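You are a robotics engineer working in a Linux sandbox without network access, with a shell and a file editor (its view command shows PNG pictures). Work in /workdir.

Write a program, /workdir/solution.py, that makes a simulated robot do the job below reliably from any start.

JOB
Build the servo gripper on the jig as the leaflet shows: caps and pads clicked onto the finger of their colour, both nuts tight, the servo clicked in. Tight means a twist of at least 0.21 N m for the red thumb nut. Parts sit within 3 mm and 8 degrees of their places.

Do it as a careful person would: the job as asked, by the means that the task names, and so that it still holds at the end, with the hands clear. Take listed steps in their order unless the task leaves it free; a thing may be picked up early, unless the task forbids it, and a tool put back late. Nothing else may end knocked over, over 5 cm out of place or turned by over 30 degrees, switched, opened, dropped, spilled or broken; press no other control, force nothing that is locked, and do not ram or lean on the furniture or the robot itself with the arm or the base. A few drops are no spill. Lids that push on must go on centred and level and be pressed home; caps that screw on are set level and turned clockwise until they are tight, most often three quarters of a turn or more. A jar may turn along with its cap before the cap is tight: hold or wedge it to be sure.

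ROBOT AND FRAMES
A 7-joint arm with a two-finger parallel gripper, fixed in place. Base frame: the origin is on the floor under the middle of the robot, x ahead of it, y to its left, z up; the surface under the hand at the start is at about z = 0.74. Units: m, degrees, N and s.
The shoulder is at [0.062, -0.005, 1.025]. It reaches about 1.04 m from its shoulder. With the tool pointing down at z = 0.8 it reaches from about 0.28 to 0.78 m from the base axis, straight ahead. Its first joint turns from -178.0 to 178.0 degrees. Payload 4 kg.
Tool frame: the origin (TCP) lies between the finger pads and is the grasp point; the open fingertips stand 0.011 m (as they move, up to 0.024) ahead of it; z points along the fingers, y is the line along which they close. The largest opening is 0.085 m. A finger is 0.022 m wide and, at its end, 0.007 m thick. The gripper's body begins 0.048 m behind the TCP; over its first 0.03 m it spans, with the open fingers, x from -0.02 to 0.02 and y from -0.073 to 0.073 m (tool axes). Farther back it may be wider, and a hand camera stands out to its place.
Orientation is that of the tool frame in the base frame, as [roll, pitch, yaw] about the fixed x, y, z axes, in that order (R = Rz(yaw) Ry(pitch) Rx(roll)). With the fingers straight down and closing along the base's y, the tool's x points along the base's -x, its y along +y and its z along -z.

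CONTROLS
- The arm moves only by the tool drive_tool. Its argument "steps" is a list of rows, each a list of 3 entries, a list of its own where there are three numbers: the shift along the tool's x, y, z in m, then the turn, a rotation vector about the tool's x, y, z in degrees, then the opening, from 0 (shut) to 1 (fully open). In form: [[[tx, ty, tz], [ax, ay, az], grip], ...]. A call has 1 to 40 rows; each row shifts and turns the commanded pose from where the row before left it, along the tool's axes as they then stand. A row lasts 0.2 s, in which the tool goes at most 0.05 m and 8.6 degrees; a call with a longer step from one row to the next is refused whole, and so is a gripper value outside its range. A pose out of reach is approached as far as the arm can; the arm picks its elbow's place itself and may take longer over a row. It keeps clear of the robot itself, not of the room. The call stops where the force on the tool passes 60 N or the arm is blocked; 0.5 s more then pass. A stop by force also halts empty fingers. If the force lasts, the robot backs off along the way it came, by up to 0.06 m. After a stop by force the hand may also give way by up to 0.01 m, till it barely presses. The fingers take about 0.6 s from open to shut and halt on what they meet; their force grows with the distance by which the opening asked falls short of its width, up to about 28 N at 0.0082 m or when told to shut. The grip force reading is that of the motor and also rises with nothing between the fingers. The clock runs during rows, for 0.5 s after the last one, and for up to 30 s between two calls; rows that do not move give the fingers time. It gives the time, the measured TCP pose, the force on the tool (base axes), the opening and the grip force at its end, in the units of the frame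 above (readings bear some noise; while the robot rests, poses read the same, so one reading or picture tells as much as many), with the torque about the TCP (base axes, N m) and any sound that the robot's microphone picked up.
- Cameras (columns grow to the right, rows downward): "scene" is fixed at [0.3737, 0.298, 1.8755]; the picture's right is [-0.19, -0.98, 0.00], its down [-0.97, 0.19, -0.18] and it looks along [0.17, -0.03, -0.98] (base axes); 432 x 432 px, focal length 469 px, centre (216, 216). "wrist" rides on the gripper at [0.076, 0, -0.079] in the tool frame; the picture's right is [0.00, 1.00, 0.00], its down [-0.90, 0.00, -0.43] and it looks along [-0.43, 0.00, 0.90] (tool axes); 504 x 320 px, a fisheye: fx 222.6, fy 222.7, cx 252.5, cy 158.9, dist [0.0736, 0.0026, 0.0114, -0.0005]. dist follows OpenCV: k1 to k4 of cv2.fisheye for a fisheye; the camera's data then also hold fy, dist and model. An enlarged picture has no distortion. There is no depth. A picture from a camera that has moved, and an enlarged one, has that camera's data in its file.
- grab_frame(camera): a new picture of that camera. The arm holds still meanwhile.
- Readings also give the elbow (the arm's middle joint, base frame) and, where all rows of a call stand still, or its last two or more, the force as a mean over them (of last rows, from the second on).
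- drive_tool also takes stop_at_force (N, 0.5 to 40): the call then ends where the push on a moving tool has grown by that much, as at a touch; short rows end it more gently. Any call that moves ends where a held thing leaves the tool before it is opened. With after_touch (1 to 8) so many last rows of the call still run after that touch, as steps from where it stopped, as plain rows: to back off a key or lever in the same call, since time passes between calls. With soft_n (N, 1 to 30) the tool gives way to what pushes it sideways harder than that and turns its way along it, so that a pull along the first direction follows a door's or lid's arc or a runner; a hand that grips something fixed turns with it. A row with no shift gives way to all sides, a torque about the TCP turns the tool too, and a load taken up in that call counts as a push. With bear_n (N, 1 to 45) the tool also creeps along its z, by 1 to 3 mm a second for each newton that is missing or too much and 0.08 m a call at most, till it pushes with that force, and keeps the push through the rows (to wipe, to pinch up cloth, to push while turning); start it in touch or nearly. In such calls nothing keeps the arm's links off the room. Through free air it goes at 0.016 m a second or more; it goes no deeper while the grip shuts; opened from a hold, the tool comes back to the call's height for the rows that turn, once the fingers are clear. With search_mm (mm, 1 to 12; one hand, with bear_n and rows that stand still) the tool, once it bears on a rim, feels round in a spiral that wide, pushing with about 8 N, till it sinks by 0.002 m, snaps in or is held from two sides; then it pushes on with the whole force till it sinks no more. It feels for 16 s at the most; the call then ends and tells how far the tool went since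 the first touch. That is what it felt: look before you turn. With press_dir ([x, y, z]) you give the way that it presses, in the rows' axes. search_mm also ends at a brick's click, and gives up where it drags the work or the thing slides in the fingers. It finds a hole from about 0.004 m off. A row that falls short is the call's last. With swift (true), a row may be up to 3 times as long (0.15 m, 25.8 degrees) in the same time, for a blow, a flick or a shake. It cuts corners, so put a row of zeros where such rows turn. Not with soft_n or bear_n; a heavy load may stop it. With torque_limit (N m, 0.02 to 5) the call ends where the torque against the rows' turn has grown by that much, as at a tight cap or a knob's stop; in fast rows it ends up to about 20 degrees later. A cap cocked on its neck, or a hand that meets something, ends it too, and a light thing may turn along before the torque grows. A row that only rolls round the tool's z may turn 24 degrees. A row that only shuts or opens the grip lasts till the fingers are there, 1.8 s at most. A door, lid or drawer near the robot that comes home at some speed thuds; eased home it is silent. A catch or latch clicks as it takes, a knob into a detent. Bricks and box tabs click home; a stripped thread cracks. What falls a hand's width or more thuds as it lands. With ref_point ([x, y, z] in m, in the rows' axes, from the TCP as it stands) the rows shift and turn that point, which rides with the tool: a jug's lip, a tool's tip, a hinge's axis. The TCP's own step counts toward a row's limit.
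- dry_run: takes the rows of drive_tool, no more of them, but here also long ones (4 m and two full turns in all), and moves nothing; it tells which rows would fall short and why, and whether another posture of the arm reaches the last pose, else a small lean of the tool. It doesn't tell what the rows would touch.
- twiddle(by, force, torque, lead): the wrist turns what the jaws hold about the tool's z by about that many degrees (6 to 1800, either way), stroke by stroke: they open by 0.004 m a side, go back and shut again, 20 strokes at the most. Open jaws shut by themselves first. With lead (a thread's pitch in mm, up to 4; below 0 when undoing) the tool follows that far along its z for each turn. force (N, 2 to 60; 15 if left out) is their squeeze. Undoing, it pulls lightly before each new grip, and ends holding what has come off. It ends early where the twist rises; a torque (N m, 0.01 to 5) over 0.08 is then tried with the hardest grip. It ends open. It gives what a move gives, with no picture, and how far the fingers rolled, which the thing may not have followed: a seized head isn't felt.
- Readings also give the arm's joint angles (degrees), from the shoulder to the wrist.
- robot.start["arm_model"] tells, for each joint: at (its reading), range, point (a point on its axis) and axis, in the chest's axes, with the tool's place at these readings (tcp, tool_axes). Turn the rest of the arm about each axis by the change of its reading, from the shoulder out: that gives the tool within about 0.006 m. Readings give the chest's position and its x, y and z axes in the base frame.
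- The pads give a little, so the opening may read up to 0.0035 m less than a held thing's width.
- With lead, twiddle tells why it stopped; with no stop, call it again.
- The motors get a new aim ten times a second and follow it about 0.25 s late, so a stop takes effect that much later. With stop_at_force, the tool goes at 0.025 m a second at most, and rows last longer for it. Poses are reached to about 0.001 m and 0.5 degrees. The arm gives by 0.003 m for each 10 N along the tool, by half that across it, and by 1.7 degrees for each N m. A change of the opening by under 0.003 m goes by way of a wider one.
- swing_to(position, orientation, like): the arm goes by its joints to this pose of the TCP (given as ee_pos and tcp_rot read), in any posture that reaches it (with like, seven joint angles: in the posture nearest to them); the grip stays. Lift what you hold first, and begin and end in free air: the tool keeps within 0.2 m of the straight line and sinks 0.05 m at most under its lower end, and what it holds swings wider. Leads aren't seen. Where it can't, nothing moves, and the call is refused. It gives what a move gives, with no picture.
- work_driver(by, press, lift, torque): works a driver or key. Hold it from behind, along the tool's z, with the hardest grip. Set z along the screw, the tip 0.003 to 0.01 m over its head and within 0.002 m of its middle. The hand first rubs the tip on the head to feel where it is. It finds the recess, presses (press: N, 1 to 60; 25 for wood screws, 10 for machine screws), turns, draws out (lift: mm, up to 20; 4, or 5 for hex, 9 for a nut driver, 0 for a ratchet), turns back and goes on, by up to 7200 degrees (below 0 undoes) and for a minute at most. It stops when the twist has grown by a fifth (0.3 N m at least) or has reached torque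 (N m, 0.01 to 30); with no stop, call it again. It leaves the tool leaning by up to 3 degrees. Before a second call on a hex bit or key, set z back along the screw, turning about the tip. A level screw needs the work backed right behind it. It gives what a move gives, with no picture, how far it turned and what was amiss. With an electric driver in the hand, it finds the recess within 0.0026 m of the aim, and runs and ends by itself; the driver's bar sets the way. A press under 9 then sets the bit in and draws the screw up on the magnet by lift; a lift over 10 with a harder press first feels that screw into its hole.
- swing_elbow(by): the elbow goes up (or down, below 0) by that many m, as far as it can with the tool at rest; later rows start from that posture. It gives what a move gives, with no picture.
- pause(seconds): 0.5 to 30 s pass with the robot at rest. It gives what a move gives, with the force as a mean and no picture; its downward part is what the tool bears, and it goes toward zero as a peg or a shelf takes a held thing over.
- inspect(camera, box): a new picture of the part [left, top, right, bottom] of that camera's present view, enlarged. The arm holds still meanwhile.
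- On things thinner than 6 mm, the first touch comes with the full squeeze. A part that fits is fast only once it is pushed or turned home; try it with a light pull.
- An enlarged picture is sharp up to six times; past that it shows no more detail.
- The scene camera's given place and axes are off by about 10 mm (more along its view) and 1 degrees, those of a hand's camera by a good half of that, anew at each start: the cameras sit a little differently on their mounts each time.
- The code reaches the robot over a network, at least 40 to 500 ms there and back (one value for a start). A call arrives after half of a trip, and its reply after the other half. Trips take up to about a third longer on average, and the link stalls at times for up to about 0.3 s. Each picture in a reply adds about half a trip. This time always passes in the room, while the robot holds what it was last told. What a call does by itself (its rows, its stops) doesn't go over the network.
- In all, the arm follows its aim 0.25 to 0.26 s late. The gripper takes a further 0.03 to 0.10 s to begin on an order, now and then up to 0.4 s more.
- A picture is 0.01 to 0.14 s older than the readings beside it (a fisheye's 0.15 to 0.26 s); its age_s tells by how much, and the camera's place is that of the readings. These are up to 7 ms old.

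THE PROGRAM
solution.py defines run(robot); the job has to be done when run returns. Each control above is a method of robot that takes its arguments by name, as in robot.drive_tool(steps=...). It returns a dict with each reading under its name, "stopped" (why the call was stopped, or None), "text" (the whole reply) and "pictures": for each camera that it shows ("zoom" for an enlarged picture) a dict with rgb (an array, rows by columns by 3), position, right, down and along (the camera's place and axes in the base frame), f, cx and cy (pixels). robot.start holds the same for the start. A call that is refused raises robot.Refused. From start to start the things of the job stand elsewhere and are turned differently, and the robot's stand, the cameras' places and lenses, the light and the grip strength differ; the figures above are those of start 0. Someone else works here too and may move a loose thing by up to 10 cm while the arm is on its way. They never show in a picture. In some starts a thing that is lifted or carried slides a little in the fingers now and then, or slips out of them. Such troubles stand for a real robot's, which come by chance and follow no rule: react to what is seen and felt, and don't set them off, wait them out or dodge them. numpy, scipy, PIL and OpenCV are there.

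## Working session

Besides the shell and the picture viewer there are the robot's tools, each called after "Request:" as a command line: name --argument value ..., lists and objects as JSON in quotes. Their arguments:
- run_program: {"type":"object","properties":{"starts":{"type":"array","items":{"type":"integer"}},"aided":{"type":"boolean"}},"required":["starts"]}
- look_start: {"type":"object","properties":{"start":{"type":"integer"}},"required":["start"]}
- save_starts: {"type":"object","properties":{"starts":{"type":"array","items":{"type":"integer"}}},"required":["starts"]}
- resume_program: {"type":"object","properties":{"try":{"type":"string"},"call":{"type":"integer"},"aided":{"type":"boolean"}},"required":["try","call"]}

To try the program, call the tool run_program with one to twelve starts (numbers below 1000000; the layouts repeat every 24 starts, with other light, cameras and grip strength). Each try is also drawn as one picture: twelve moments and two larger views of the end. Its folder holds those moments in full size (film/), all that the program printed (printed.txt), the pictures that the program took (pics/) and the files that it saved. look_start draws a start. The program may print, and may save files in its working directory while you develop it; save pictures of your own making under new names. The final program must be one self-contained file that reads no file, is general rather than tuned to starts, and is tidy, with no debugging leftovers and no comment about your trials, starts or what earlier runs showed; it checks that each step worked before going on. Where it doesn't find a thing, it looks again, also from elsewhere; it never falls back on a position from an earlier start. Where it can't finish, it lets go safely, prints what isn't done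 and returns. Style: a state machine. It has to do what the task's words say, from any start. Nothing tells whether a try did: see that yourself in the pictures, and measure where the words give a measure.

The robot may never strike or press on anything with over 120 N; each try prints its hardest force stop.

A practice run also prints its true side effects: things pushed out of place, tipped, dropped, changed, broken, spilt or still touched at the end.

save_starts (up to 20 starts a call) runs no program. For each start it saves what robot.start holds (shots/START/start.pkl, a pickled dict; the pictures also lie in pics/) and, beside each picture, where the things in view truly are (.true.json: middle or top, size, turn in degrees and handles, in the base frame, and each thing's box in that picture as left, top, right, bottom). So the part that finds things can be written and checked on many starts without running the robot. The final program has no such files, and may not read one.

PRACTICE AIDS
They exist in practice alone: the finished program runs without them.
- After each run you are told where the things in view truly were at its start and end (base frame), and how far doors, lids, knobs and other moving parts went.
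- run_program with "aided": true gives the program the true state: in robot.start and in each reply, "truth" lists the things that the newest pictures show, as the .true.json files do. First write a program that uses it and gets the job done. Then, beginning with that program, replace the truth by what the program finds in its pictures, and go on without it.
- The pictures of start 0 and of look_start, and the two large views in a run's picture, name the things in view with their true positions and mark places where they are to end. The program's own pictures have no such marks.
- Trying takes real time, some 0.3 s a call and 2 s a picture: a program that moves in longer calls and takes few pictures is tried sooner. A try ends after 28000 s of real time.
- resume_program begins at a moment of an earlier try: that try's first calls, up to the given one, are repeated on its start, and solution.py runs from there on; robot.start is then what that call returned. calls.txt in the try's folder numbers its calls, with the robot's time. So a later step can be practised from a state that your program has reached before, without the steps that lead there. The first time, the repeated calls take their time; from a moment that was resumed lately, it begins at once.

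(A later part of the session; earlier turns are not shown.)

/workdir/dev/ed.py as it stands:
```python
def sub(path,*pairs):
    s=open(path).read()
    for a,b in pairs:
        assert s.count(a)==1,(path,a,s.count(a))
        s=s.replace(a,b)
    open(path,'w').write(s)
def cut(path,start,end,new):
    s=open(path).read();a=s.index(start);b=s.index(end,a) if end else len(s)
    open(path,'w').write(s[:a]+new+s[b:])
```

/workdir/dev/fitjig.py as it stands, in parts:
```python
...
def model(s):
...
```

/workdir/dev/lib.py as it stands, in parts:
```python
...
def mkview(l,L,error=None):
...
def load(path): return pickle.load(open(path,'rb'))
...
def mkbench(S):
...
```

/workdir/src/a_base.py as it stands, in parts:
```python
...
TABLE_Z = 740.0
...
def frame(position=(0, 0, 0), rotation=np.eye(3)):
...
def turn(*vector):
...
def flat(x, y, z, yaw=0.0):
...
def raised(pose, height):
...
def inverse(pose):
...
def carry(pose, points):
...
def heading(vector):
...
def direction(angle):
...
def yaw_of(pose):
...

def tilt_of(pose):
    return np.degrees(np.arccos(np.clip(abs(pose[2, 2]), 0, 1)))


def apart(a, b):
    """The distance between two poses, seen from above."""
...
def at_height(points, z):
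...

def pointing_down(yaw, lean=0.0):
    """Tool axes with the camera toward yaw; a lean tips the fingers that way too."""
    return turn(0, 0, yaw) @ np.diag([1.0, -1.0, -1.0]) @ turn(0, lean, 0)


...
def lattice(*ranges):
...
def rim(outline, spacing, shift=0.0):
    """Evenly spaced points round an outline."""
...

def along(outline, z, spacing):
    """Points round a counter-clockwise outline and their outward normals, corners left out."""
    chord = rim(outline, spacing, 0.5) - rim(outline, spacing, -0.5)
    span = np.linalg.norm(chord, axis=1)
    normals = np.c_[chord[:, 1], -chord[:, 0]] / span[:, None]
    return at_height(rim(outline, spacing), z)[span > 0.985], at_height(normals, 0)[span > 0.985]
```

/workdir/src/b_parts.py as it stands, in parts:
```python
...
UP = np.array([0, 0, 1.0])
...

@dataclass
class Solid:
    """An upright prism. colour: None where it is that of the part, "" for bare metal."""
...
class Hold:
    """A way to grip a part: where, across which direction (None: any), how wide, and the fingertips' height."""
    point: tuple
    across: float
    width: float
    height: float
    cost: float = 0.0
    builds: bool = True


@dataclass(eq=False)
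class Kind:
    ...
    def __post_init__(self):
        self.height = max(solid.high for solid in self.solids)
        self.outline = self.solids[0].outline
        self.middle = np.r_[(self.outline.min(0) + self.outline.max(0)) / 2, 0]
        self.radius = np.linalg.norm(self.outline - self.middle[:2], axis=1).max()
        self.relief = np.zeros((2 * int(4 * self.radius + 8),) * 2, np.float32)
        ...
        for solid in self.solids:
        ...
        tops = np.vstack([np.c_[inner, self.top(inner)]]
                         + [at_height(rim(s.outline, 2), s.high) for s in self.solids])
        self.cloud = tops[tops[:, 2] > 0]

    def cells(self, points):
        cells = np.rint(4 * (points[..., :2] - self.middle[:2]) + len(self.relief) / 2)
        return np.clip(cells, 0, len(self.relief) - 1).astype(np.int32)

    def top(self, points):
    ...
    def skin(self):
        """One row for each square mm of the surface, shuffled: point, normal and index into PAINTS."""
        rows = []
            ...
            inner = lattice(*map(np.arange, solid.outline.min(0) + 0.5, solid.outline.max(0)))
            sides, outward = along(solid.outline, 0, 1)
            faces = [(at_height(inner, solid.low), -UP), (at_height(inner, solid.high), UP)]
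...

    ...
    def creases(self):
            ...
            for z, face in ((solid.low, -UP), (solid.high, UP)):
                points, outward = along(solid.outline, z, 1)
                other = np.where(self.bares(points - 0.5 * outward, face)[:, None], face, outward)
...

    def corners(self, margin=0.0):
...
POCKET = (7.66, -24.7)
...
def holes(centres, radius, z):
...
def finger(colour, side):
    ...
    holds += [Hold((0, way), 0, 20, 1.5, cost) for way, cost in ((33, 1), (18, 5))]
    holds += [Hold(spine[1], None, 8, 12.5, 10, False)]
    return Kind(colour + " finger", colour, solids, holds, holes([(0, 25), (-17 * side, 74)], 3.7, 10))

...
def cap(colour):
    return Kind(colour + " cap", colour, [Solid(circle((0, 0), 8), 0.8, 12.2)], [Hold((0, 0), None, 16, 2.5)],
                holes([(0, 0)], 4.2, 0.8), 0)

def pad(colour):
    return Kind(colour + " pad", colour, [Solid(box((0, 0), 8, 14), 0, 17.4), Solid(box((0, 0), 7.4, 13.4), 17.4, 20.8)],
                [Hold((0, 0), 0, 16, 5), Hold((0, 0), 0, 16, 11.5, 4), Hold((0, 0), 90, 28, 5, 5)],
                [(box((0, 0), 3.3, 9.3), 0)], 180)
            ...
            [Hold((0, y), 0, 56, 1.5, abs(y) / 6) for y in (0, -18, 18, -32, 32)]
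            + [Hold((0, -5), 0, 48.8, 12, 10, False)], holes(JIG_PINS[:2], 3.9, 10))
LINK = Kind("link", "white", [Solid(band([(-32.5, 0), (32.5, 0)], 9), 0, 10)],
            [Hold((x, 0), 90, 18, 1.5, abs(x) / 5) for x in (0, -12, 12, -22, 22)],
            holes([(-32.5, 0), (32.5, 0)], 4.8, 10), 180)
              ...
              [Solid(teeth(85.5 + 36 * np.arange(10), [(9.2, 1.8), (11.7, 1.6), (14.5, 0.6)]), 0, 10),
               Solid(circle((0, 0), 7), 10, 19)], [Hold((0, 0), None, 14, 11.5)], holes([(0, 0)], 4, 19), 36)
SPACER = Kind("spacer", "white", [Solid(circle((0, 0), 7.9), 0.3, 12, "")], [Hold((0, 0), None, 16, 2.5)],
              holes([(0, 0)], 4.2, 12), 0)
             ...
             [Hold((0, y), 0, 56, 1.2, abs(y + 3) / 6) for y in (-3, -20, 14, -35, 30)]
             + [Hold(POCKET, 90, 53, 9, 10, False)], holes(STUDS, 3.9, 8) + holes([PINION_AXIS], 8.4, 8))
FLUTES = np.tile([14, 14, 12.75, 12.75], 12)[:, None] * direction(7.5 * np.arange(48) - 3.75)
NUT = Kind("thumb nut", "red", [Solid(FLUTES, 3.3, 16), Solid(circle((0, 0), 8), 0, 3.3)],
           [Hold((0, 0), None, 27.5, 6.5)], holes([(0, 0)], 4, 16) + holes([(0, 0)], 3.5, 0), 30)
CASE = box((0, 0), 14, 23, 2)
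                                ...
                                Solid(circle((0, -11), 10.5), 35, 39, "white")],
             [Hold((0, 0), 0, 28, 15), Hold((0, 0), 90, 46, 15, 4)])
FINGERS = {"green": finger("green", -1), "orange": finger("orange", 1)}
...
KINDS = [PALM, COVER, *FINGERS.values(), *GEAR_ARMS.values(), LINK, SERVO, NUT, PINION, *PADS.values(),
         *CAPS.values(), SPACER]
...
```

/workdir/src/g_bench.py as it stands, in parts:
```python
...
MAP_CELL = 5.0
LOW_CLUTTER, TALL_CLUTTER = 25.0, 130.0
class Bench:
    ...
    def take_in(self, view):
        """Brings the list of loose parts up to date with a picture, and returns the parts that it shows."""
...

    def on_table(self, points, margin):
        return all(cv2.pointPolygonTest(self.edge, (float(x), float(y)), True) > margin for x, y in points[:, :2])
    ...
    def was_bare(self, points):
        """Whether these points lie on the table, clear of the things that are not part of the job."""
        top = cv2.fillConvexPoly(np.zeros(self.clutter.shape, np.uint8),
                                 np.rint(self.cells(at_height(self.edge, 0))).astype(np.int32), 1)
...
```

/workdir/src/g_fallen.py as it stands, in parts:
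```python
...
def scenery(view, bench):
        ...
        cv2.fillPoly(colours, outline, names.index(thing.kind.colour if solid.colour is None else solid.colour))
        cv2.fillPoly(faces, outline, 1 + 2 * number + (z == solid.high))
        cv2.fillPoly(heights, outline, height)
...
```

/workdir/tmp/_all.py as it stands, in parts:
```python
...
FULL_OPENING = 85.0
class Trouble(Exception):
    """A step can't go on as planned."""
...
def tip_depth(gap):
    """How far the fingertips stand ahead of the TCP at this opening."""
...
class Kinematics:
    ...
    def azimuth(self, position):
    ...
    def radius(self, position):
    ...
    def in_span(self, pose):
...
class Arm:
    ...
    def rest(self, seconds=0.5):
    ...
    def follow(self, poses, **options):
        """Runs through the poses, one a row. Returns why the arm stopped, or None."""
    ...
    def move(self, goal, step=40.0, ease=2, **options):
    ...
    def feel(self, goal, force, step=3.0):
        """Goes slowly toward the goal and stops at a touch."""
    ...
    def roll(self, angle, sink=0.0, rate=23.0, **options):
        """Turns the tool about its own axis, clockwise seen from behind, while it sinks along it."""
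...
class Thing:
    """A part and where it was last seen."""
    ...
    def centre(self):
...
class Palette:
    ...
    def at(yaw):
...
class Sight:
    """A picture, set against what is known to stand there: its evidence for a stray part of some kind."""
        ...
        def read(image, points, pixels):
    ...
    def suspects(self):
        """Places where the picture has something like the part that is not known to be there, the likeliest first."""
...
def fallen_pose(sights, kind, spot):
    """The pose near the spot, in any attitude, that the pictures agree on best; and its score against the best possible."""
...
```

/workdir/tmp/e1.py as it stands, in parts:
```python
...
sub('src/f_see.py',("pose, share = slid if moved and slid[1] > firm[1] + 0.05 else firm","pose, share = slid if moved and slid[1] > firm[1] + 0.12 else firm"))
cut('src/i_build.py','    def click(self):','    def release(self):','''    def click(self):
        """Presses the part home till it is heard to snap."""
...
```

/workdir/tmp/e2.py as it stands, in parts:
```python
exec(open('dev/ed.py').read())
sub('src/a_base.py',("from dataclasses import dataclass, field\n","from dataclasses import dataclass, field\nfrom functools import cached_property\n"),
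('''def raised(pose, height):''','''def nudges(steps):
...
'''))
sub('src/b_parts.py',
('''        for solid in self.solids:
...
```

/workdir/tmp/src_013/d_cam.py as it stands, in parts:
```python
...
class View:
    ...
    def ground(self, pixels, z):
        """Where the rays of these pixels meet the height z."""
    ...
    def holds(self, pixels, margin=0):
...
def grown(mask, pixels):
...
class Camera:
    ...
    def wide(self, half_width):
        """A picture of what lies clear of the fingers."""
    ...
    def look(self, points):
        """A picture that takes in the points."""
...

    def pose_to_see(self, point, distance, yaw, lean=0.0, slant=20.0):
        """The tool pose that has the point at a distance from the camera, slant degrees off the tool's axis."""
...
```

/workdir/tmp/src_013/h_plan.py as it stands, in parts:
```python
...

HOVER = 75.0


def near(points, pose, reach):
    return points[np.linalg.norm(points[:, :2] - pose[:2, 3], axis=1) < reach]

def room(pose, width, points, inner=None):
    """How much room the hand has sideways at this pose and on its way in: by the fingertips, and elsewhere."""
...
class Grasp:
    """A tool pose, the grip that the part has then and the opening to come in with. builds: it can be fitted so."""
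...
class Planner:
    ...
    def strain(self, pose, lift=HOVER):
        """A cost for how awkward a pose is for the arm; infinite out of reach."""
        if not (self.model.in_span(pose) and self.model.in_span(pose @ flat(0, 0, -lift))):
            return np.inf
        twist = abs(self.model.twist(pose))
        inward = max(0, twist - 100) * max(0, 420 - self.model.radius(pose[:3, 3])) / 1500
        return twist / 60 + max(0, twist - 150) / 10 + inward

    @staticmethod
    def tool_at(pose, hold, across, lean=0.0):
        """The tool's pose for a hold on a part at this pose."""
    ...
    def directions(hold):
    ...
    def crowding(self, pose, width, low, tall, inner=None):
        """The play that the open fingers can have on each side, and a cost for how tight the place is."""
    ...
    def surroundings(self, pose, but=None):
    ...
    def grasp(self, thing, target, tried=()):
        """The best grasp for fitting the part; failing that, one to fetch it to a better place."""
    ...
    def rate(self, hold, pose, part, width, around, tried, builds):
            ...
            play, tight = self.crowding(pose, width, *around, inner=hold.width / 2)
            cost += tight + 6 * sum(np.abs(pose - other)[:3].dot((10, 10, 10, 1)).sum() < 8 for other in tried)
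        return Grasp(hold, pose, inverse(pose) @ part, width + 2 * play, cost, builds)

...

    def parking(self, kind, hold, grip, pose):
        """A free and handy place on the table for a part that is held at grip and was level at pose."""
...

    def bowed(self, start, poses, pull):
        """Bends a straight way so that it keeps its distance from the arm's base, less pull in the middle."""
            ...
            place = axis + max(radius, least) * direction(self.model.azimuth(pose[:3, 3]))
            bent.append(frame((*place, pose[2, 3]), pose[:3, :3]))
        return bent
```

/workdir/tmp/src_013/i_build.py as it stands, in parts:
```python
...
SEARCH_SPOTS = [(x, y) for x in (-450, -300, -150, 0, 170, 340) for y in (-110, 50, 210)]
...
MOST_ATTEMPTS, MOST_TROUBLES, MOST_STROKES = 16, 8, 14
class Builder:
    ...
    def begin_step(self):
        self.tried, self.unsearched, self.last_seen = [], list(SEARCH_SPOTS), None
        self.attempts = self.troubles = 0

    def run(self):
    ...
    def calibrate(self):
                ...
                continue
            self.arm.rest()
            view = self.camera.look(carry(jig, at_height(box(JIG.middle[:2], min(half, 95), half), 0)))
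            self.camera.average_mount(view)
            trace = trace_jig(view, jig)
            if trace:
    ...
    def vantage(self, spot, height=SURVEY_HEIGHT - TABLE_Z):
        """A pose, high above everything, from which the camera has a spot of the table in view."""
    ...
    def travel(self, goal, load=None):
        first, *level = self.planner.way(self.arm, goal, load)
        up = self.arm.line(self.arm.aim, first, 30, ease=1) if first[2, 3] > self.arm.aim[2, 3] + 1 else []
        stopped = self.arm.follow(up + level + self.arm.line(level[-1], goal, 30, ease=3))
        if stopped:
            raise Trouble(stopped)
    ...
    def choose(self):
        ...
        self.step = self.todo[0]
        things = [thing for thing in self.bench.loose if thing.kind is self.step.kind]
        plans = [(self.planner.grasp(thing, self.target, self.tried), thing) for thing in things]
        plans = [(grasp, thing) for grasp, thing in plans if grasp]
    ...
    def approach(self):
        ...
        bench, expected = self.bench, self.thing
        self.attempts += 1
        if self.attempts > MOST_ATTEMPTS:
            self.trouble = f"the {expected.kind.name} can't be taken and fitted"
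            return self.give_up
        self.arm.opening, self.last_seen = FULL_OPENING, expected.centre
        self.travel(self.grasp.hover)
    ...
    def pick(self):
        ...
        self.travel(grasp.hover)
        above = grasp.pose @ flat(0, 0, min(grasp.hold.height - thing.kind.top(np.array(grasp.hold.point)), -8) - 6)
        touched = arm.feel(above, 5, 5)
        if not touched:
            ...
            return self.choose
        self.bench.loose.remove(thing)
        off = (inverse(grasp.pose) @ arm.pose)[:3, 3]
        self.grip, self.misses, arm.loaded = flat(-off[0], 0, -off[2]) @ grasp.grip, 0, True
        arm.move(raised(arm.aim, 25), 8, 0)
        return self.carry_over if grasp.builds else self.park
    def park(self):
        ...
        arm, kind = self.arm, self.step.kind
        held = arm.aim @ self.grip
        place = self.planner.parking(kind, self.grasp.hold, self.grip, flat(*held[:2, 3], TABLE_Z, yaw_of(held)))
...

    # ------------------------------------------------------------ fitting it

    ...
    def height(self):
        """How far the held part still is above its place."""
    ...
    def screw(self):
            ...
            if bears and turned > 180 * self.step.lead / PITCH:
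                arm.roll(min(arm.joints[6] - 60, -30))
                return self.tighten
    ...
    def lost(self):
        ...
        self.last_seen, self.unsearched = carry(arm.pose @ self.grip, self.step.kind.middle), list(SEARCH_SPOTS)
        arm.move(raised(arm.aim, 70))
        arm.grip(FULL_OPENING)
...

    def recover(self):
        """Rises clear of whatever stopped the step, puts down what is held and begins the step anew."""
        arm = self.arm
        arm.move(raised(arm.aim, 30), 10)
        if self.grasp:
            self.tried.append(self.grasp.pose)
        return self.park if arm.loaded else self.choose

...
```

View /workdir/tmp/m.png

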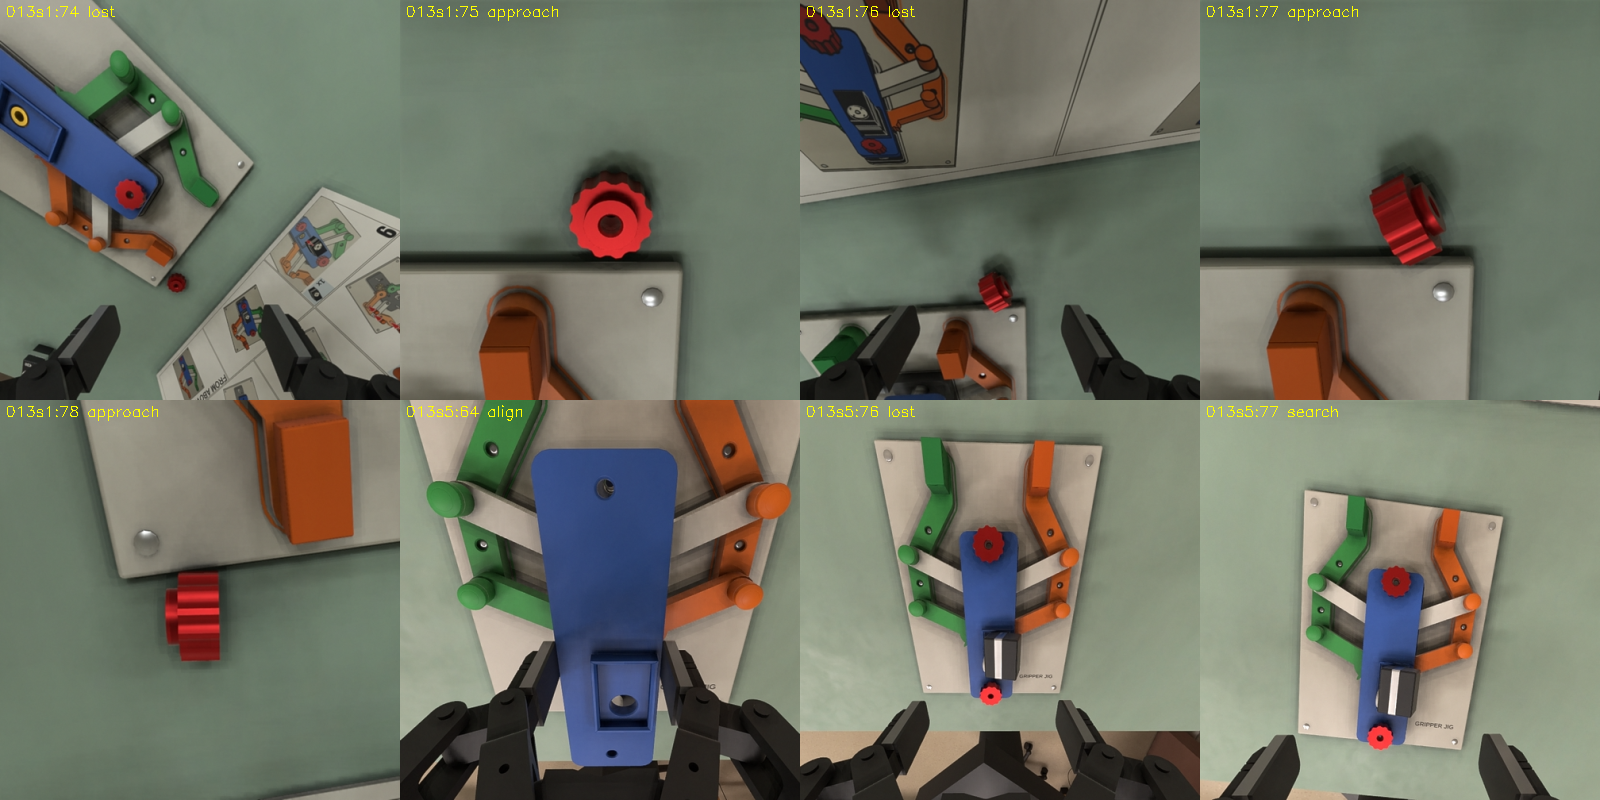

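```bash
cd /workdir && sed -i 's/1 + 2 \* number + (z == solid.high))/1 + 2 * number + int(z == solid.high))/' src/g_fallen.py && python3 tmp/f1.py
```

```text
[[550. 468. 748.]
 [379. 366. 775.]] 0.24834394454956055
1.51148142963483 [-0.   -0.04 -1.  ] [551.1 468.3 755.2] 1.1893343925476074
[[549. 458. 748.]
 [391. 377. 775.]] 0.19182729721069336
0.7368164354955432 [ 0.03  0.13 -0.99] [546.3 458.7 757.3] 1.7707867622375488
[[370. 364. 791.]
 [406. 380. 755.]
 [350. 435. 755.]] 0.16472220420837402
1.007664275267623 [-0.67  0.66 -0.34] [368.1 351.2 796.1] 1.8119168281555176
```

View /workdir/tmp/m.png

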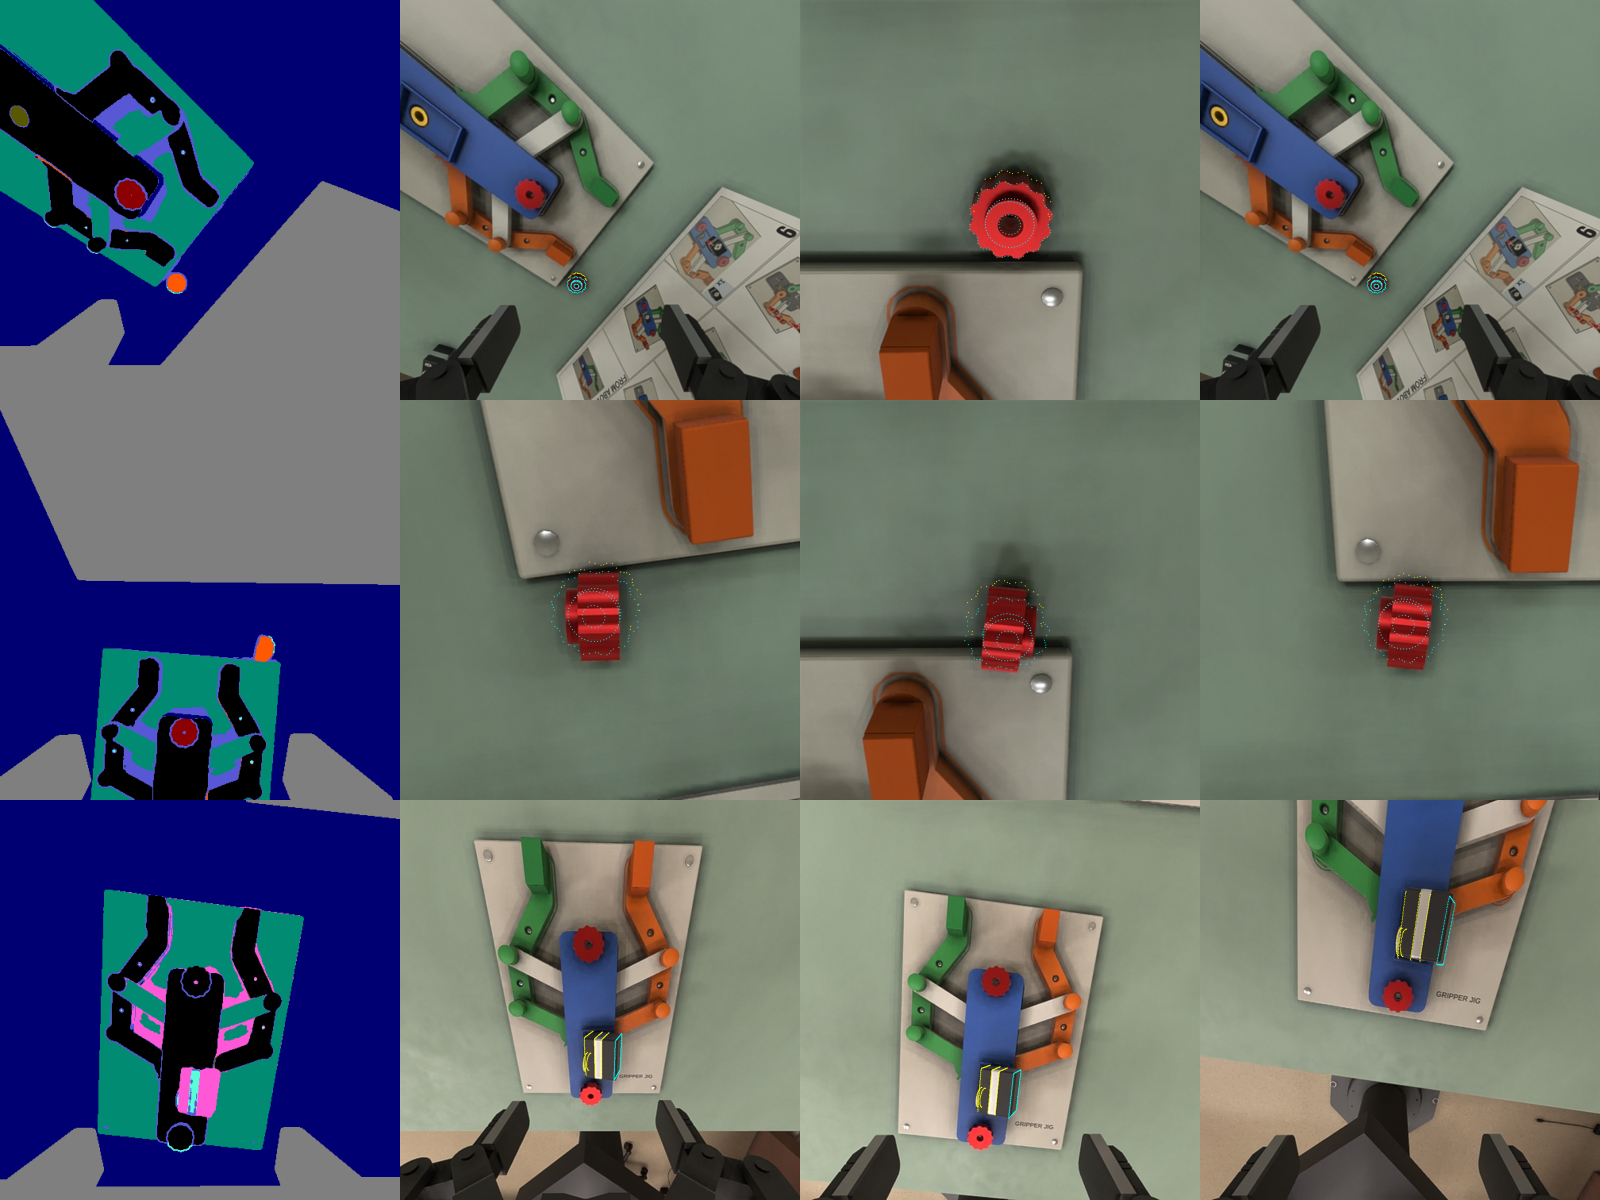

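```bash
cd /workdir && cat > tmp/e3.py <<'EOF'
exec(open('dev/ed.py').read())
sub('src/b_parts.py',
('''    """A way to grip a part: where, across which direction (None: any), how wide, and the fingertips' height."""''',
 '''    """A way to grip a part: where, across which direction (None: any), how wide, and the fingertips' height.

    builds: the part can be fitted so. middle: the height of the middle of the gripped faces.
    """'''),
("    builds: bool = True\n","    builds: bool = True\n    middle: float = 5.0\n"),
("+ [at_height(rim(s.outline, 2), s.high) for s in self.solids])","+ [at_height(rim(s.outline, 2), z) for s in self.solids for z in np.arange(s.high, s.low, -7)])"),
("Hold(spine[1], None, 8, 12.5, 10, False)","Hold(spine[1], None, 8, 12.5, 10, False, 19)"),
("[Hold((0, 0), None, 16, 2.5)],\n                holes([(0, 0)], 4.2, 0.8), 0)","[Hold((0, 0), None, 16, 2.5, middle=6)],\n                holes([(0, 0)], 4.2, 0.8), 0)"),
("[Hold((0, 0), 0, 16, 5), Hold((0, 0), 0, 16, 11.5, 4), Hold((0, 0), 90, 28, 5, 5)]","[Hold((0, 0), *grip, middle=10) for grip in ((0, 16, 5), (0, 16, 11.5, 4), (90, 28, 5, 5))]"),
("Hold((0, -5), 0, 48.8, 12, 10, False)","Hold((0, -5), 0, 48.8, 12, 10, False, 16)"),
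("[Hold((0, 0), None, 14, 11.5)], holes([(0, 0)], 4, 19), 36)","\n              [Hold((0, 0), None, 14, 11.5, middle=15), Hold((0, 0), None, 28.5, 1.5, 3, False)],\n              holes([(0, 0)], 4, 19) + holes([(0, 0)], 3.5, 0), 36)"),
('0.3, 12, "")], [Hold((0, 0), None, 16, 2.5)],','0.3, 12, "")], [Hold((0, 0), None, 16, 2.5, middle=6)],'),
("Hold(POCKET, 90, 53, 9, 10, False)","Hold(POCKET, 90, 53, 9, 10, False, 11)"),
("[Hold((0, 0), None, 27.5, 6.5)]","[Hold((0, 0), None, 27.5, 6.5, middle=10)]"),
("[Hold((0, 0), 0, 28, 15), Hold((0, 0), 90, 46, 15, 4)]","[Hold((0, 0), 0, 28, 15, middle=18), Hold((0, 0), 90, 46, 15, 4, middle=18)]"),
)
sub('src/a_base.py',('''def pointing_down(yaw, lean=0.0):
    """Tool axes with the camera toward yaw; a lean tips the fingers that way too."""
    return turn(0, 0, yaw) @ np.diag([1.0, -1.0, -1.0]) @ turn(0, lean, 0)''','''def pointing_down(yaw, lean=0.0, bank=0.0):
    """Tool axes with the camera toward yaw; a lean tips the fingers that way too, a bank raises the tool's y."""
    return turn(0, 0, yaw) @ np.diag([1.0, -1.0, -1.0]) @ turn(-bank, 0, 0) @ turn(0, lean, 0)'''),
('''def tilt_of(pose):
    return np.degrees(np.arccos(np.clip(abs(pose[2, 2]), 0, 1)))''','''def angle_between(a, b):
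    return np.degrees(np.arccos(np.clip(a @ b, -1, 1)))


def tilt_of(pose):
    return np.degrees(np.arccos(np.clip(abs(pose[2, 2]), 0, 1)))'''))
cut('src/d_cam.py','    def pose_to_see(',None,'''    def pose_to_see(self, point, distance, yaw, lean=0.0, slant=20.0, side=0.0):
        """The tool pose that has the point at a distance from the camera, so many degrees off the tool's axis."""
        rotation = pointing_down(yaw, lean)
        return frame(point - rotation @ (distance * turn(side, -slant, 0)[:, 2] + self.mount[:3, 3]), rotation)
''')
sub('src/g_bench.py',('''    def on_table(''','''    def terrain(self, reach):
        """The map of the greatest height within so many cells."""
        points = self.obstacles(clutter=TALL_CLUTTER)
        heights = np.full(self.clutter.shape, TABLE_Z)
        np.maximum.at(heights, self.indices(points), points[:, 2])
        return ndimage.maximum_filter(heights, 2 * reach + 1)

    def on_table('''),
('''    def cells(self, points):
        """The columns and rows of the map at which these points lie."""
        return (points - self.places[0, 0]) @ self.plate.pose[:3, :2] / MAP_CELL
''','''    def indices(self, points):
        """The rows and the columns of the map at which these points lie."""
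        cells = np.rint((points - self.places[0, 0]) @ self.plate.pose[:3, 1::-1] / MAP_CELL).astype(int)
        return tuple(np.clip(cells[..., k], 0, self.clutter.shape[k] - 1) for k in (0, 1))
'''))
cut('src/g_bench.py','        top = cv2.fillConvexPoly(np.zeros(self.clutter.shape',None,'''        corners = np.column_stack(self.indices(at_height(self.edge, 0))[::-1]).astype(np.int32)
        top = cv2.fillConvexPoly(np.zeros(self.clutter.shape, np.uint8), corners, 1)
        return (grown(top, -1) & ~grown(grown(self.clutter, -1), 5))[self.indices(points)]
''')
cut('src/h_plan.py','def room(','@dataclass\nclass Grasp','''def hand_boxes(width, inner):
    """The hand, by halves, as boxes open to the back: least and greatest x, least and greatest |y|, front z."""
    half, tip = width / 2, tip_depth(width)
    return [(-11, 11, inner, half + 7.5, tip + 0.5), (-11, 11, inner, half + 15, tip - 16),
            (-11, 11, inner, half + 24, tip - 24), (-20, 20, 0, half + 38, tip - 35),
            (-38, 38, 0, 74, -42), (30, 110, 0, 40, -52), (-80, 80, 0, 80, -130)]


def hand_points(width):
    """Points all over the hand, in the tool's frame."""
    def spread(low, high):
        return np.linspace(low, high, 2 + int((high - low) / 22))

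    half = np.vstack([lattice(spread(back, front), spread(within, without), np.arange(low, -330, -35))
                      for back, front, within, without, low in hand_boxes(width, width / 2)])
    return np.vstack([half, half * (1, -1, 1)])


def room(pose, width, points, inner=None):
    """How much room the hand has sideways at this pose and on its way in: by the fingertips, and elsewhere."""
    x, y, z = carry(inverse(pose), points).T
    y, gaps = np.abs(y), []
    for back, front, within, without, low in hand_boxes(width, width / 2 if inner is None else inner):
        level = (z < low) & (z > -330) & (y > within - 1)
        aside = np.maximum([np.maximum(back - x[level], x[level] - front), y[level] - without], 0)
        gaps.append(np.linalg.norm(aside, axis=0).min(initial=50))
    return gaps[0], min(gaps[1:])


def righting(grip):
    """The lean and the bank of the tool that bring a part, held at grip, nearest to upright; and the tilt left."""
    x, y, z = grip[:3, 2]
    lean = np.clip(heading((-z, x)), LEANS[0], LEANS[-1]) if abs(y) < 0.9 else 0
    bank = np.clip(np.degrees(np.arcsin(np.clip(y, -1, 1))), -MOST_BANK, MOST_BANK)
    return lean, bank, angle_between(pointing_down(0, lean, bank) @ grip[:3, 2], UP)


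def pinches(kind, pose):
    """The holds on a part in any attitude: hold, middle of the gripped faces and the line to close along."""
    ends = [Hold((0, 0), 0, kind.height, 0, 4, middle=kind.height / 2)] if kind.radius < 30 or kind is LINK else []
    for hold in kind.holds + ends:
        if hold in ends:
            lines = [pose[:3, 2]]
        elif hold.across is not None:
            lines = [pose[:3, :2] @ direction(hold.across)]
        else:
            level = heading(pose[2, :2]) + 90
            lines = [pose[:3, :2] @ direction(level + angle) for angle in range(0, 180, 20)]
        for line in lines:
            if abs(line[2]) < 0.75:
                yield from ((hold, carry(pose, (*hold.point, hold.middle)), way * line) for way in (1, -1))


''')
sub('src/h_plan.py',("HOVER = 75.0\n","HOVER = 75.0\nLEANS = (-28, -15, 0, 15, 30, 42, 52)\nMOST_BANK, MOST_TWIST = 32, 165\n"),
('''        if not (self.model.in_span(pose) and self.model.in_span(pose @ flat(0, 0, -lift))):
            return np.inf
        twist = abs(self.model.twist(pose))
''','''        twist = abs(self.model.twist(pose))
        if twist > MOST_TWIST or not (self.model.in_span(pose) and self.model.in_span(pose @ flat(0, 0, -lift))):
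            return np.inf
'''),
("            cost += tight + 6 * sum(np.abs(pose - other)[:3].dot((10, 10, 10, 1)).sum() < 8 for other in tried)\n","            cost += tight + staleness(pose, tried)\n"),
('''def righting(grip):''','''def staleness(pose, tried):
    """A cost for a grasp that is like those that have failed."""
    return 6 * sum(np.abs(pose - other)[:3].dot((10, 10, 10, 1)).sum() < 8 for other in tried)


def righting(grip):'''))
cut('src/h_plan.py','    def parking(','    def bowed(','''    def rescue(self, thing, tried):
        """The grasp on a fallen part that lets it be put down nearest to upright, or None."""
        body = carry(thing.pose, thing.kind.skin[:1500, :3])
        around = near(self.bench.obstacles(), thing.pose, 250)
        options = []
        for hold, middle, line in pinches(thing.kind, thing.pose):
            slope = np.degrees(np.arcsin(line[2]))
            for bank, lean in lattice(np.unique(np.clip([0, slope], -MOST_BANK, MOST_BANK)), LEANS):
                rotation = pointing_down(heading(line) + 90, lean, bank)
                grip = inverse(frame(middle, rotation)) @ thing.pose
                cost = hold.cost / 2 + righting(grip)[2] / 4 + abs(slope - bank) / 3 + (abs(lean) + abs(bank)) / 12
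                for depth, shift in lattice((8, 5, 3, 1.5, 0, -2), (0, -6, 6)):
                    pose = frame(middle, rotation) @ flat(shift, 0, depth - tip_depth(hold.width - 2))
                    options.append((cost + max(0, 6 - depth) ** 2 / 5 + abs(shift) / 4, hold, pose))
        best = Grasp(None, None, None, 0, np.inf, False)
        for cost, hold, pose in sorted(options, key=lambda option: option[0]):
            if cost >= best.cost:
                break
            x, y, z = carry(inverse(pose), body).T
            between = y[(np.abs(x) < 12) & (z < tip_depth(hold.width))]
            lowest = carry(pose, hand_points(hold.width - 2))[:, 2].min()
            if len(between) == 0 or lowest < max(body[:, 2].min(), TABLE_Z) + 0.3:
                continue
            pose = pose @ flat(0, (between.max() + between.min()) / 2, 0)
            width = max(np.ptp(between), hold.width)
            cost += self.strain(pose) + staleness(pose, tried) + (width - hold.width) / 3
            for play in (6, 4, 2.5, 1.5) if cost < best.cost else ():
                opening = width + 2 * play
                if opening < FULL_OPENING and min(room(pose, opening, np.vstack([around, body]), width / 2 + 1.1)) > 0.8:
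                    option = Grasp(hold, pose, inverse(pose) @ thing.pose, opening, cost + 18 / play, False)
                    best = min(best, option, key=lambda grasp: grasp.cost)
                    break
        return best if best.hold else None

    def parking(self, kind, hold, grip, start, target):
        """The tool's pose at which a part, held at grip, rests on a free and handy place of the table."""
        bench, options = self.bench, []
        obstacles = cKDTree(bench.obstacles()[:, :2])
        spots = carry(bench.plate.pose, at_height(lattice(np.arange(-450, 451, 15), np.arange(-180, 260, 15)), 0))
        radii = np.linalg.norm(spots[:, :2] - self.model.shoulder[:2], axis=1)
        spots = spots[(radii > 380) & (radii < 660) & (obstacles.query(spots[:, :2])[0] > 20)]
        resting = frame(rotation=pointing_down(0, *righting(grip)[:2]))
        body = carry(resting @ grip, kind.skin[:, :3])
        lowest = min(body[:, 2].min(), carry(resting, hand_points(hold.width))[:, 2].min() + 0.5)
        resting = flat(*-body.mean(0)[:2], -lowest) @ resting
        outline = at_height(rim(cv2.convexHull(np.float32(body - body.mean(0))[:, :2].copy())[:, 0], 8), 0)
        for spot in spots:
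            for twist in (0, -40, 40, -80, 80):
                place = flat(*spot, self.model.azimuth(spot) + twist)
                space = obstacles.query(carry(place, outline)[:, :2])[0].min()
                if space > 12:
                    way = apart(place, start) + apart(place, bench.jig)
                    options.append((max(0, 35 - space) / 2 + way / 60 + abs(twist) / 80, place))
        best = (np.inf, None)
        for cost, place in sorted(options, key=lambda option: option[0]):
            if cost >= best[0]:
                break
            tool = place @ resting
            cost += self.strain(tool) + self.awkwardness(kind, tool @ grip, target)
            if cost < best[0] and bench.on_table(carry(place, outline), 20):
                cost += self.crowding(tool, hold.width + 10, *self.surroundings(tool), inner=0)[1]
                best = min(best, (cost, tool), key=lambda option: option[0])
        if best[1] is None:
            raise Trouble(f"there is no free place for the {kind.name}")
        return best[1]

    def awkwardness(self, kind, pose, target):
        """A cost for a part that would lie turned so far from its target that the wrist can't make up for it."""
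        if kind.period < 360 or tilt_of(pose) > 20:
            return 0
        hold = kind.holds[0]
        return min(20, *(sum(self.strain(self.tool_at(place, hold, across)) for place in (pose, target))
                         for across in self.directions(hold)))

    def viewpoints(self, camera, spot, distance):
        """Up to three poses from which the camera sees a spot from different sides."""
        terrain, hand, options = self.bench.terrain(2), hand_points(FULL_OPENING), []
        for twist, lean, extra in lattice((0, -90, 90), (0, 15, 30, 45), (0, 60)):
            for slant, side in ((30, 0), (-5, 0), (0, -27), (0, 27), (18, -27), (18, 27)):
                pose = camera.pose_to_see(spot, distance + extra, self.model.azimuth(spot) + twist, lean, slant, side)
                ray = (carry(pose, camera.mount[:3, 3]) - spot) / (distance + extra)
                cost = self.strain(pose, 20) + lean / 20 + extra / 20 + abs(angle_between(ray, UP) - 27) / 5
                if cost < np.inf and self.lift_needed(terrain, pose, hand) < -5:
                    options.append((cost, ray, pose))
        chosen = []
        while options and len(chosen) < 3:
            costs = [cost - min([50] + [angle_between(ray, other[1]) for other in chosen]) / 4
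                     for cost, ray, _ in options]
            chosen.append(options.pop(int(np.argmin(costs))))
        return [pose for _, _, pose in chosen]

    def lift_needed(self, terrain, pose, points):
        """How much higher the tool has to be for points that ride with it to pass over the terrain."""
        points = carry(pose, points)
        return (terrain[self.bench.indices(points)] + 8 - points[:, 2]).max()

    def way(self, arm, goal, load=None):
        """Poses that lead to the goal round the arm's base and over what is in the way. load: a part and its grip."""
        points = hand_points(arm.opening if load is None else arm.gap)
        if load:
            points = np.vstack([points, carry(load[1], load[0].skin[:600, :3])])
        options = []
        for reach in (2, 1):
            terrain = self.bench.terrain(reach)
            for pull in (0, 90, 180):
                poses = [arm.aim] + self.bowed(arm.aim, arm.line(arm.aim, goal, 30, 7, ease=2), pull)
                needed = ndimage.maximum_filter1d([max(0, self.lift_needed(terrain, p, points)) for p in poses], 3)
                rows = np.arange(len(poses))
                lifts = (needed - 12 * np.abs(rows - rows[:, None])).max(1)
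                poses = [raised(pose, lift) for pose, lift in zip(poses, lifts)]
                astray = sum(not self.model.in_span(pose) for pose in poses)
                options.append((pull + lifts.max() - 80 * reach + 300 * astray, poses))
        return min(options, key=lambda option: option[0])[1]

''')
sub('src/h_plan.py',("frame((*place, pose[2, 3]), pose[:3, :3])","frame((*place, pose[2, 3]), pose[:3, :3])"))

sub('src/i_build.py',
('''        self.attempts = self.troubles = 0
''','''        self.suspects, self.examined, self.fallen = [], [], False
        self.attempts = self.troubles = 0
'''),
('''        up = self.arm.line(self.arm.aim, first, 30, ease=1) if first[2, 3] > self.arm.aim[2, 3] + 1 else []
        stopped = self.arm.follow(up + level + self.arm.line(level[-1], goal, 30, ease=3))
''','''        up = self.arm.line(self.arm.aim, first, 30, ease=1) if first[2, 3] > self.arm.aim[2, 3] + 1 else []
        stopped = self.arm.follow(up + level + self.arm.line(level[-1], goal, 30, ease=2))
'''),
('''        things = [thing for thing in self.bench.loose if thing.kind is self.step.kind]
''','''        if self.suspects:
            return self.examine
        things = [thing for thing in self.bench.loose if thing.kind is self.step.kind and not self.fallen]
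'''),
('''        self.arm.rest()
        self.bench.take_in(self.camera.wide(130))
        return self.choose
''','''        return self.look_round

    def look_round(self):
        """Notes what lies below the camera, and the places where the part may lie out of its upright pose."""
        bench, kind = self.bench, self.step.kind
        self.arm.rest()
        view = self.camera.wide(130)
        twins = [thing for thing in bench.loose if thing.kind is kind]
        new = [thing for thing in bench.take_in(view) if thing.kind is kind and not any(map(thing.overlaps, twins))]
        if self.fallen:
            bench.loose = [thing for thing in bench.loose if thing not in new]
        if self.fallen or not new:
            sight = Sight(view, bench, kind, view.ground(view.centre, TABLE_Z)[0])
            self.suspects = [spot for spot in [thing.centre + 8 * UP for thing in new] + sight.suspects()
                             if self.model.radius(spot) < 950]
        return self.choose

    def examine(self):
        """Looks at a suspect place from several sides, to learn whether and how the part lies there."""
        kind, spot, sights = self.step.kind, self.suspects.pop(0), []
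        if any(np.linalg.norm((spot - other)[:2]) < 15 for other in self.examined):
            return self.choose
        self.examined.append(spot)
        self.arm.opening = FULL_OPENING
        for pose in self.planner.viewpoints(self.camera, spot, 160 + kind.radius):
            self.travel(pose)
            self.arm.rest()
            view = self.camera.look(spot + (1.2 * kind.radius + 25) * np.vstack([np.eye(3)[:2], -np.eye(3)[:2]]))
            sights.append(Sight(view, self.bench, kind, spot))
        pose, score = fallen_pose(sights, kind, spot) if len(sights) > 1 else (None, 0)
        if score < 0.35:
            return self.choose
        self.thing, self.suspects, self.examined = Thing(kind, pose), [], []
        self.fallen = angle_between(pose[:3, 2], UP) > (20 if kind.radius < 30 else 4) or pose[2, 3] > TABLE_Z + 4
        if self.fallen:
            return self.rescue
        self.thing.pose = flat(*self.thing.centre[:2], TABLE_Z, yaw_of(pose)) @ flat(*-kind.middle)
        self.bench.loose.append(self.thing)
        return self.choose

    def rescue(self):
        """Prepares to take a fallen part to a free place and stand it up there."""
        self.count_attempt()
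        self.suspects = [carry(self.thing.pose, self.thing.kind.skin[:, :3].mean(0))]
        self.grasp = self.planner.rescue(self.thing, self.tried)
        if self.grasp is None:
            raise Trouble(f"the fallen {self.thing.kind.name} can't be gripped")
        return self.pick

    def count_attempt(self):
        self.attempts += 1
        if self.attempts > MOST_ATTEMPTS:
            self.troubles = MOST_TROUBLES
            raise Trouble(f"the {self.step.kind.name} can't be taken and fitted")
'''),
('''        self.attempts += 1
        if self.attempts > MOST_ATTEMPTS:
            self.trouble = f"the {expected.kind.name} can't be taken and fitted"
            return self.give_up
        self.arm.opening, self''','''        self.count_attempt()
        self.arm.opening, self'''),
('''        above = grasp.pose @ flat(0, 0, min(grasp.hold.height - thing.kind.top(np.array(grasp.hold.point)), -8) - 6)
''','''        x, y, z = carry(grasp.grip, thing.kind.skin[:, :3]).T
        top = z[(np.abs(x) < 12) & (np.abs(y) > grasp.hold.width / 2 - 3)].min(initial=tip_depth(grasp.opening) - 8)
        above = grasp.pose @ flat(0, 0, top - tip_depth(grasp.opening) - 6)
'''),
('''        self.bench.loose.remove(thing)
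        off =''','''        self.bench.loose = [other for other in self.bench.loose if other is not thing]
        off ='''),
("arm.move(raised(arm.aim, 25), 8, 0)","arm.move(raised(arm.aim, 30), 8, 0)"),
)
cut('src/i_build.py','        held = arm.aim @ self.grip','    # ------------------------------------------------------------ fitting it','''        tool = self.planner.parking(kind, self.grasp.hold, self.grip, arm.aim, self.target)
        self.travel(raised(tool, 30), (kind, self.grip))
        if not arm.feel(raised(tool, 4), 4, 5):
            arm.feel(raised(tool, -2), 3, 1.5)
        arm.grip(arm.gap + 14)
        arm.move(arm.aim @ flat(0, 0, -HOVER), 25)
        place = tool @ self.grip
        if self.fallen or tilt_of(place) > 5:
            self.fallen, self.suspects = True, [carry(place, kind.skin[:, :3].mean(0))]
            self.last_seen, self.unsearched = self.suspects[0], list(SEARCH_SPOTS)
        else:
            self.bench.loose.append(Thing(kind, flat(*place[:2, 3], TABLE_Z, yaw_of(place)), 0.8))
        return self.choose

''')
cut('src/i_build.py','        arm.move(raised(arm.aim, 70))','    def recover(','''        self.fallen, self.suspects, self.examined = True, [], []
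        arm.grip(arm.opening)
        arm.move(raised(arm.aim, 50))
        arm.opening = FULL_OPENING
        self.travel(self.vantage(np.r_[self.last_seen[:2], TABLE_Z], 200))
        return self.look_round

''')
sub('src/i_build.py',('''        arm.move(raised(arm.aim, 30), 10)
''','''        arm.move(raised(arm.aim, 30), 10)
        if abs(arm.joints[6]) > MOST_TWIST - 10:
            arm.roll(25 * np.sign(arm.joints[6]), rate=8)
'''),
("arm.roll(min(arm.joints[6] - 60, -30))","arm.roll(30 * round(arm.joints[6] / 30 - 1) or 30)"))
EOF
python3 tmp/e3.py && cat > tmp/f2.py <<'EOF'
__name__='x'
exec(open('/workdir/dev/lib.py').read())
r,snap,k,idx='013_start1',18,NUT,(78,84,86)
L=load(f'/workdir/runs/{r}/log.pkl');b=mkbench(load(f'/workdir/runs/{r}/snap{snap}.pkl'));b.loose=[t for t in b.loose if t.kind is not k]
sp=np.array([549,458,754.])
for ii in ((78,),(84,),(86,),(78,84),(78,86),idx):
    ss=[Sight(mkview(L['log'][i],L),b,k,sp) for i in ii]
    p,q=fallen_pose(ss,k,sp);print(ii,round(q,2),p[:3,2].round(2),carry(p,(0,0,9)).round(1))
print(pointing_down(30,20,10)[:,1], pointing_down(30,20,10)[2])
EOF
python3 tmp/f2.py
```

```text
(78,) 0.85 [ 0.27  0.39 -0.88] [550.3 464.  739.8]
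(84,) 0.87 [-0.58 -0.41 -0.7 ] [544.5 457.6 743.9]
(86,) 0.85 [ 0.45  0.46 -0.77] [549.2 463.8 745.3]
(78, 84) 0.66 [-0.03  0.01  1.  ] [545.9 460.  748. ]
(78, 86) 0.85 [ 0.48  0.41 -0.78] [550.8 463.6 742.2]
(78, 84, 86) 0.74 [ 0.05  0.11 -0.99] [546.5 459.9 748.4]
[ 0.49240388 -0.85286853  0.17364818] [ 0.33682409  0.17364818 -0.92541658]
```

```bash
cd /workdir && cat > tmp/e4.py <<'EOF'
exec(open('dev/ed.py').read())
sub('src/a_base.py',('''def along(outline, z, spacing):
    """Points round a counter-clockwise outline and their outward normals, corners left out."""''','''def along(outline, z, spacing, corners=False):
    """Points round a counter-clockwise outline and their outward normals, with or without those at corners."""'''),
("    return at_height(rim(outline, spacing), z)[span > 0.985], at_height(normals, 0)[span > 0.985]","    kept = corners | (span > 0.985)\n    return at_height(rim(outline, spacing), z)[kept], at_height(normals, 0)[kept]"))
sub('src/b_parts.py',("along(solid.outline, 0, 1)","along(solid.outline, 0, 1, True)"),("along(solid.outline, z, 1)","along(solid.outline, z, 1, True)"))
EOF
python3 tmp/e4.py; python3 tmp/f2.py; python3 - <<'EOF'
__name__='x'
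exec(open('/workdir/dev/lib.py').read())
for k in KINDS: print(k.name,len(k.skin),len(k.creases),len(k.cloud),np.round(k.skin[:,3:6].mean(0),2))
EOF
```

```text
(78,) 0.9 [-0.59  0.8  -0.14] [550.1 461.1 745.6]
(84,) 0.87 [-0.64  0.76 -0.13] [546.4 458.5 747.1]
(86,) 0.86 [-0.62  0.77  0.12] [547.1 461.8 751.7]
(78, 84) 0.82 [-0.61  0.78 -0.16] [547.8 459.5 751.6]
(78, 86) 0.84 [-0.59  0.79 -0.14] [549.4 461.  748.2]
(78, 84, 86) 0.82 [-0.61  0.78 -0.15] [548.  460.  751.7]
[ 0.49240388 -0.85286853  0.17364818] [ 0.33682409  0.17364818 -0.92541658]
palm 27864 1296 1174 [-0.  0. -0.]
cover 26915 1544 965 [-0.    0.    0.05]
green finger 11018 904 637 [-0.  0.  0.]
orange finger 11018 904 638 [0. 0. 0.]
green gear arm 7028 644 371 [ 0. -0.  0.]
orange gear arm 7174 660 382 [-0. -0.  0.]
link 4712 432 248 [ 0. -0.  0.]
servo 7589 994 590 [-0.  0.  0.]
thumb nut 2495 332 141 [-0. -0.  0.]
pinion 2701 420 201 [ 0.  0. -0.]
green pad 2598 390 191 [-0.   -0.   -0.02]
orange pad 2598 390 191 [-0.   -0.   -0.02]
green cap 966 126 58 [ 0. -0.  0.]
orange cap 966 126 58 [ 0. -0.  0.]
spacer 996 124 56 [0. 0. 0.]
```

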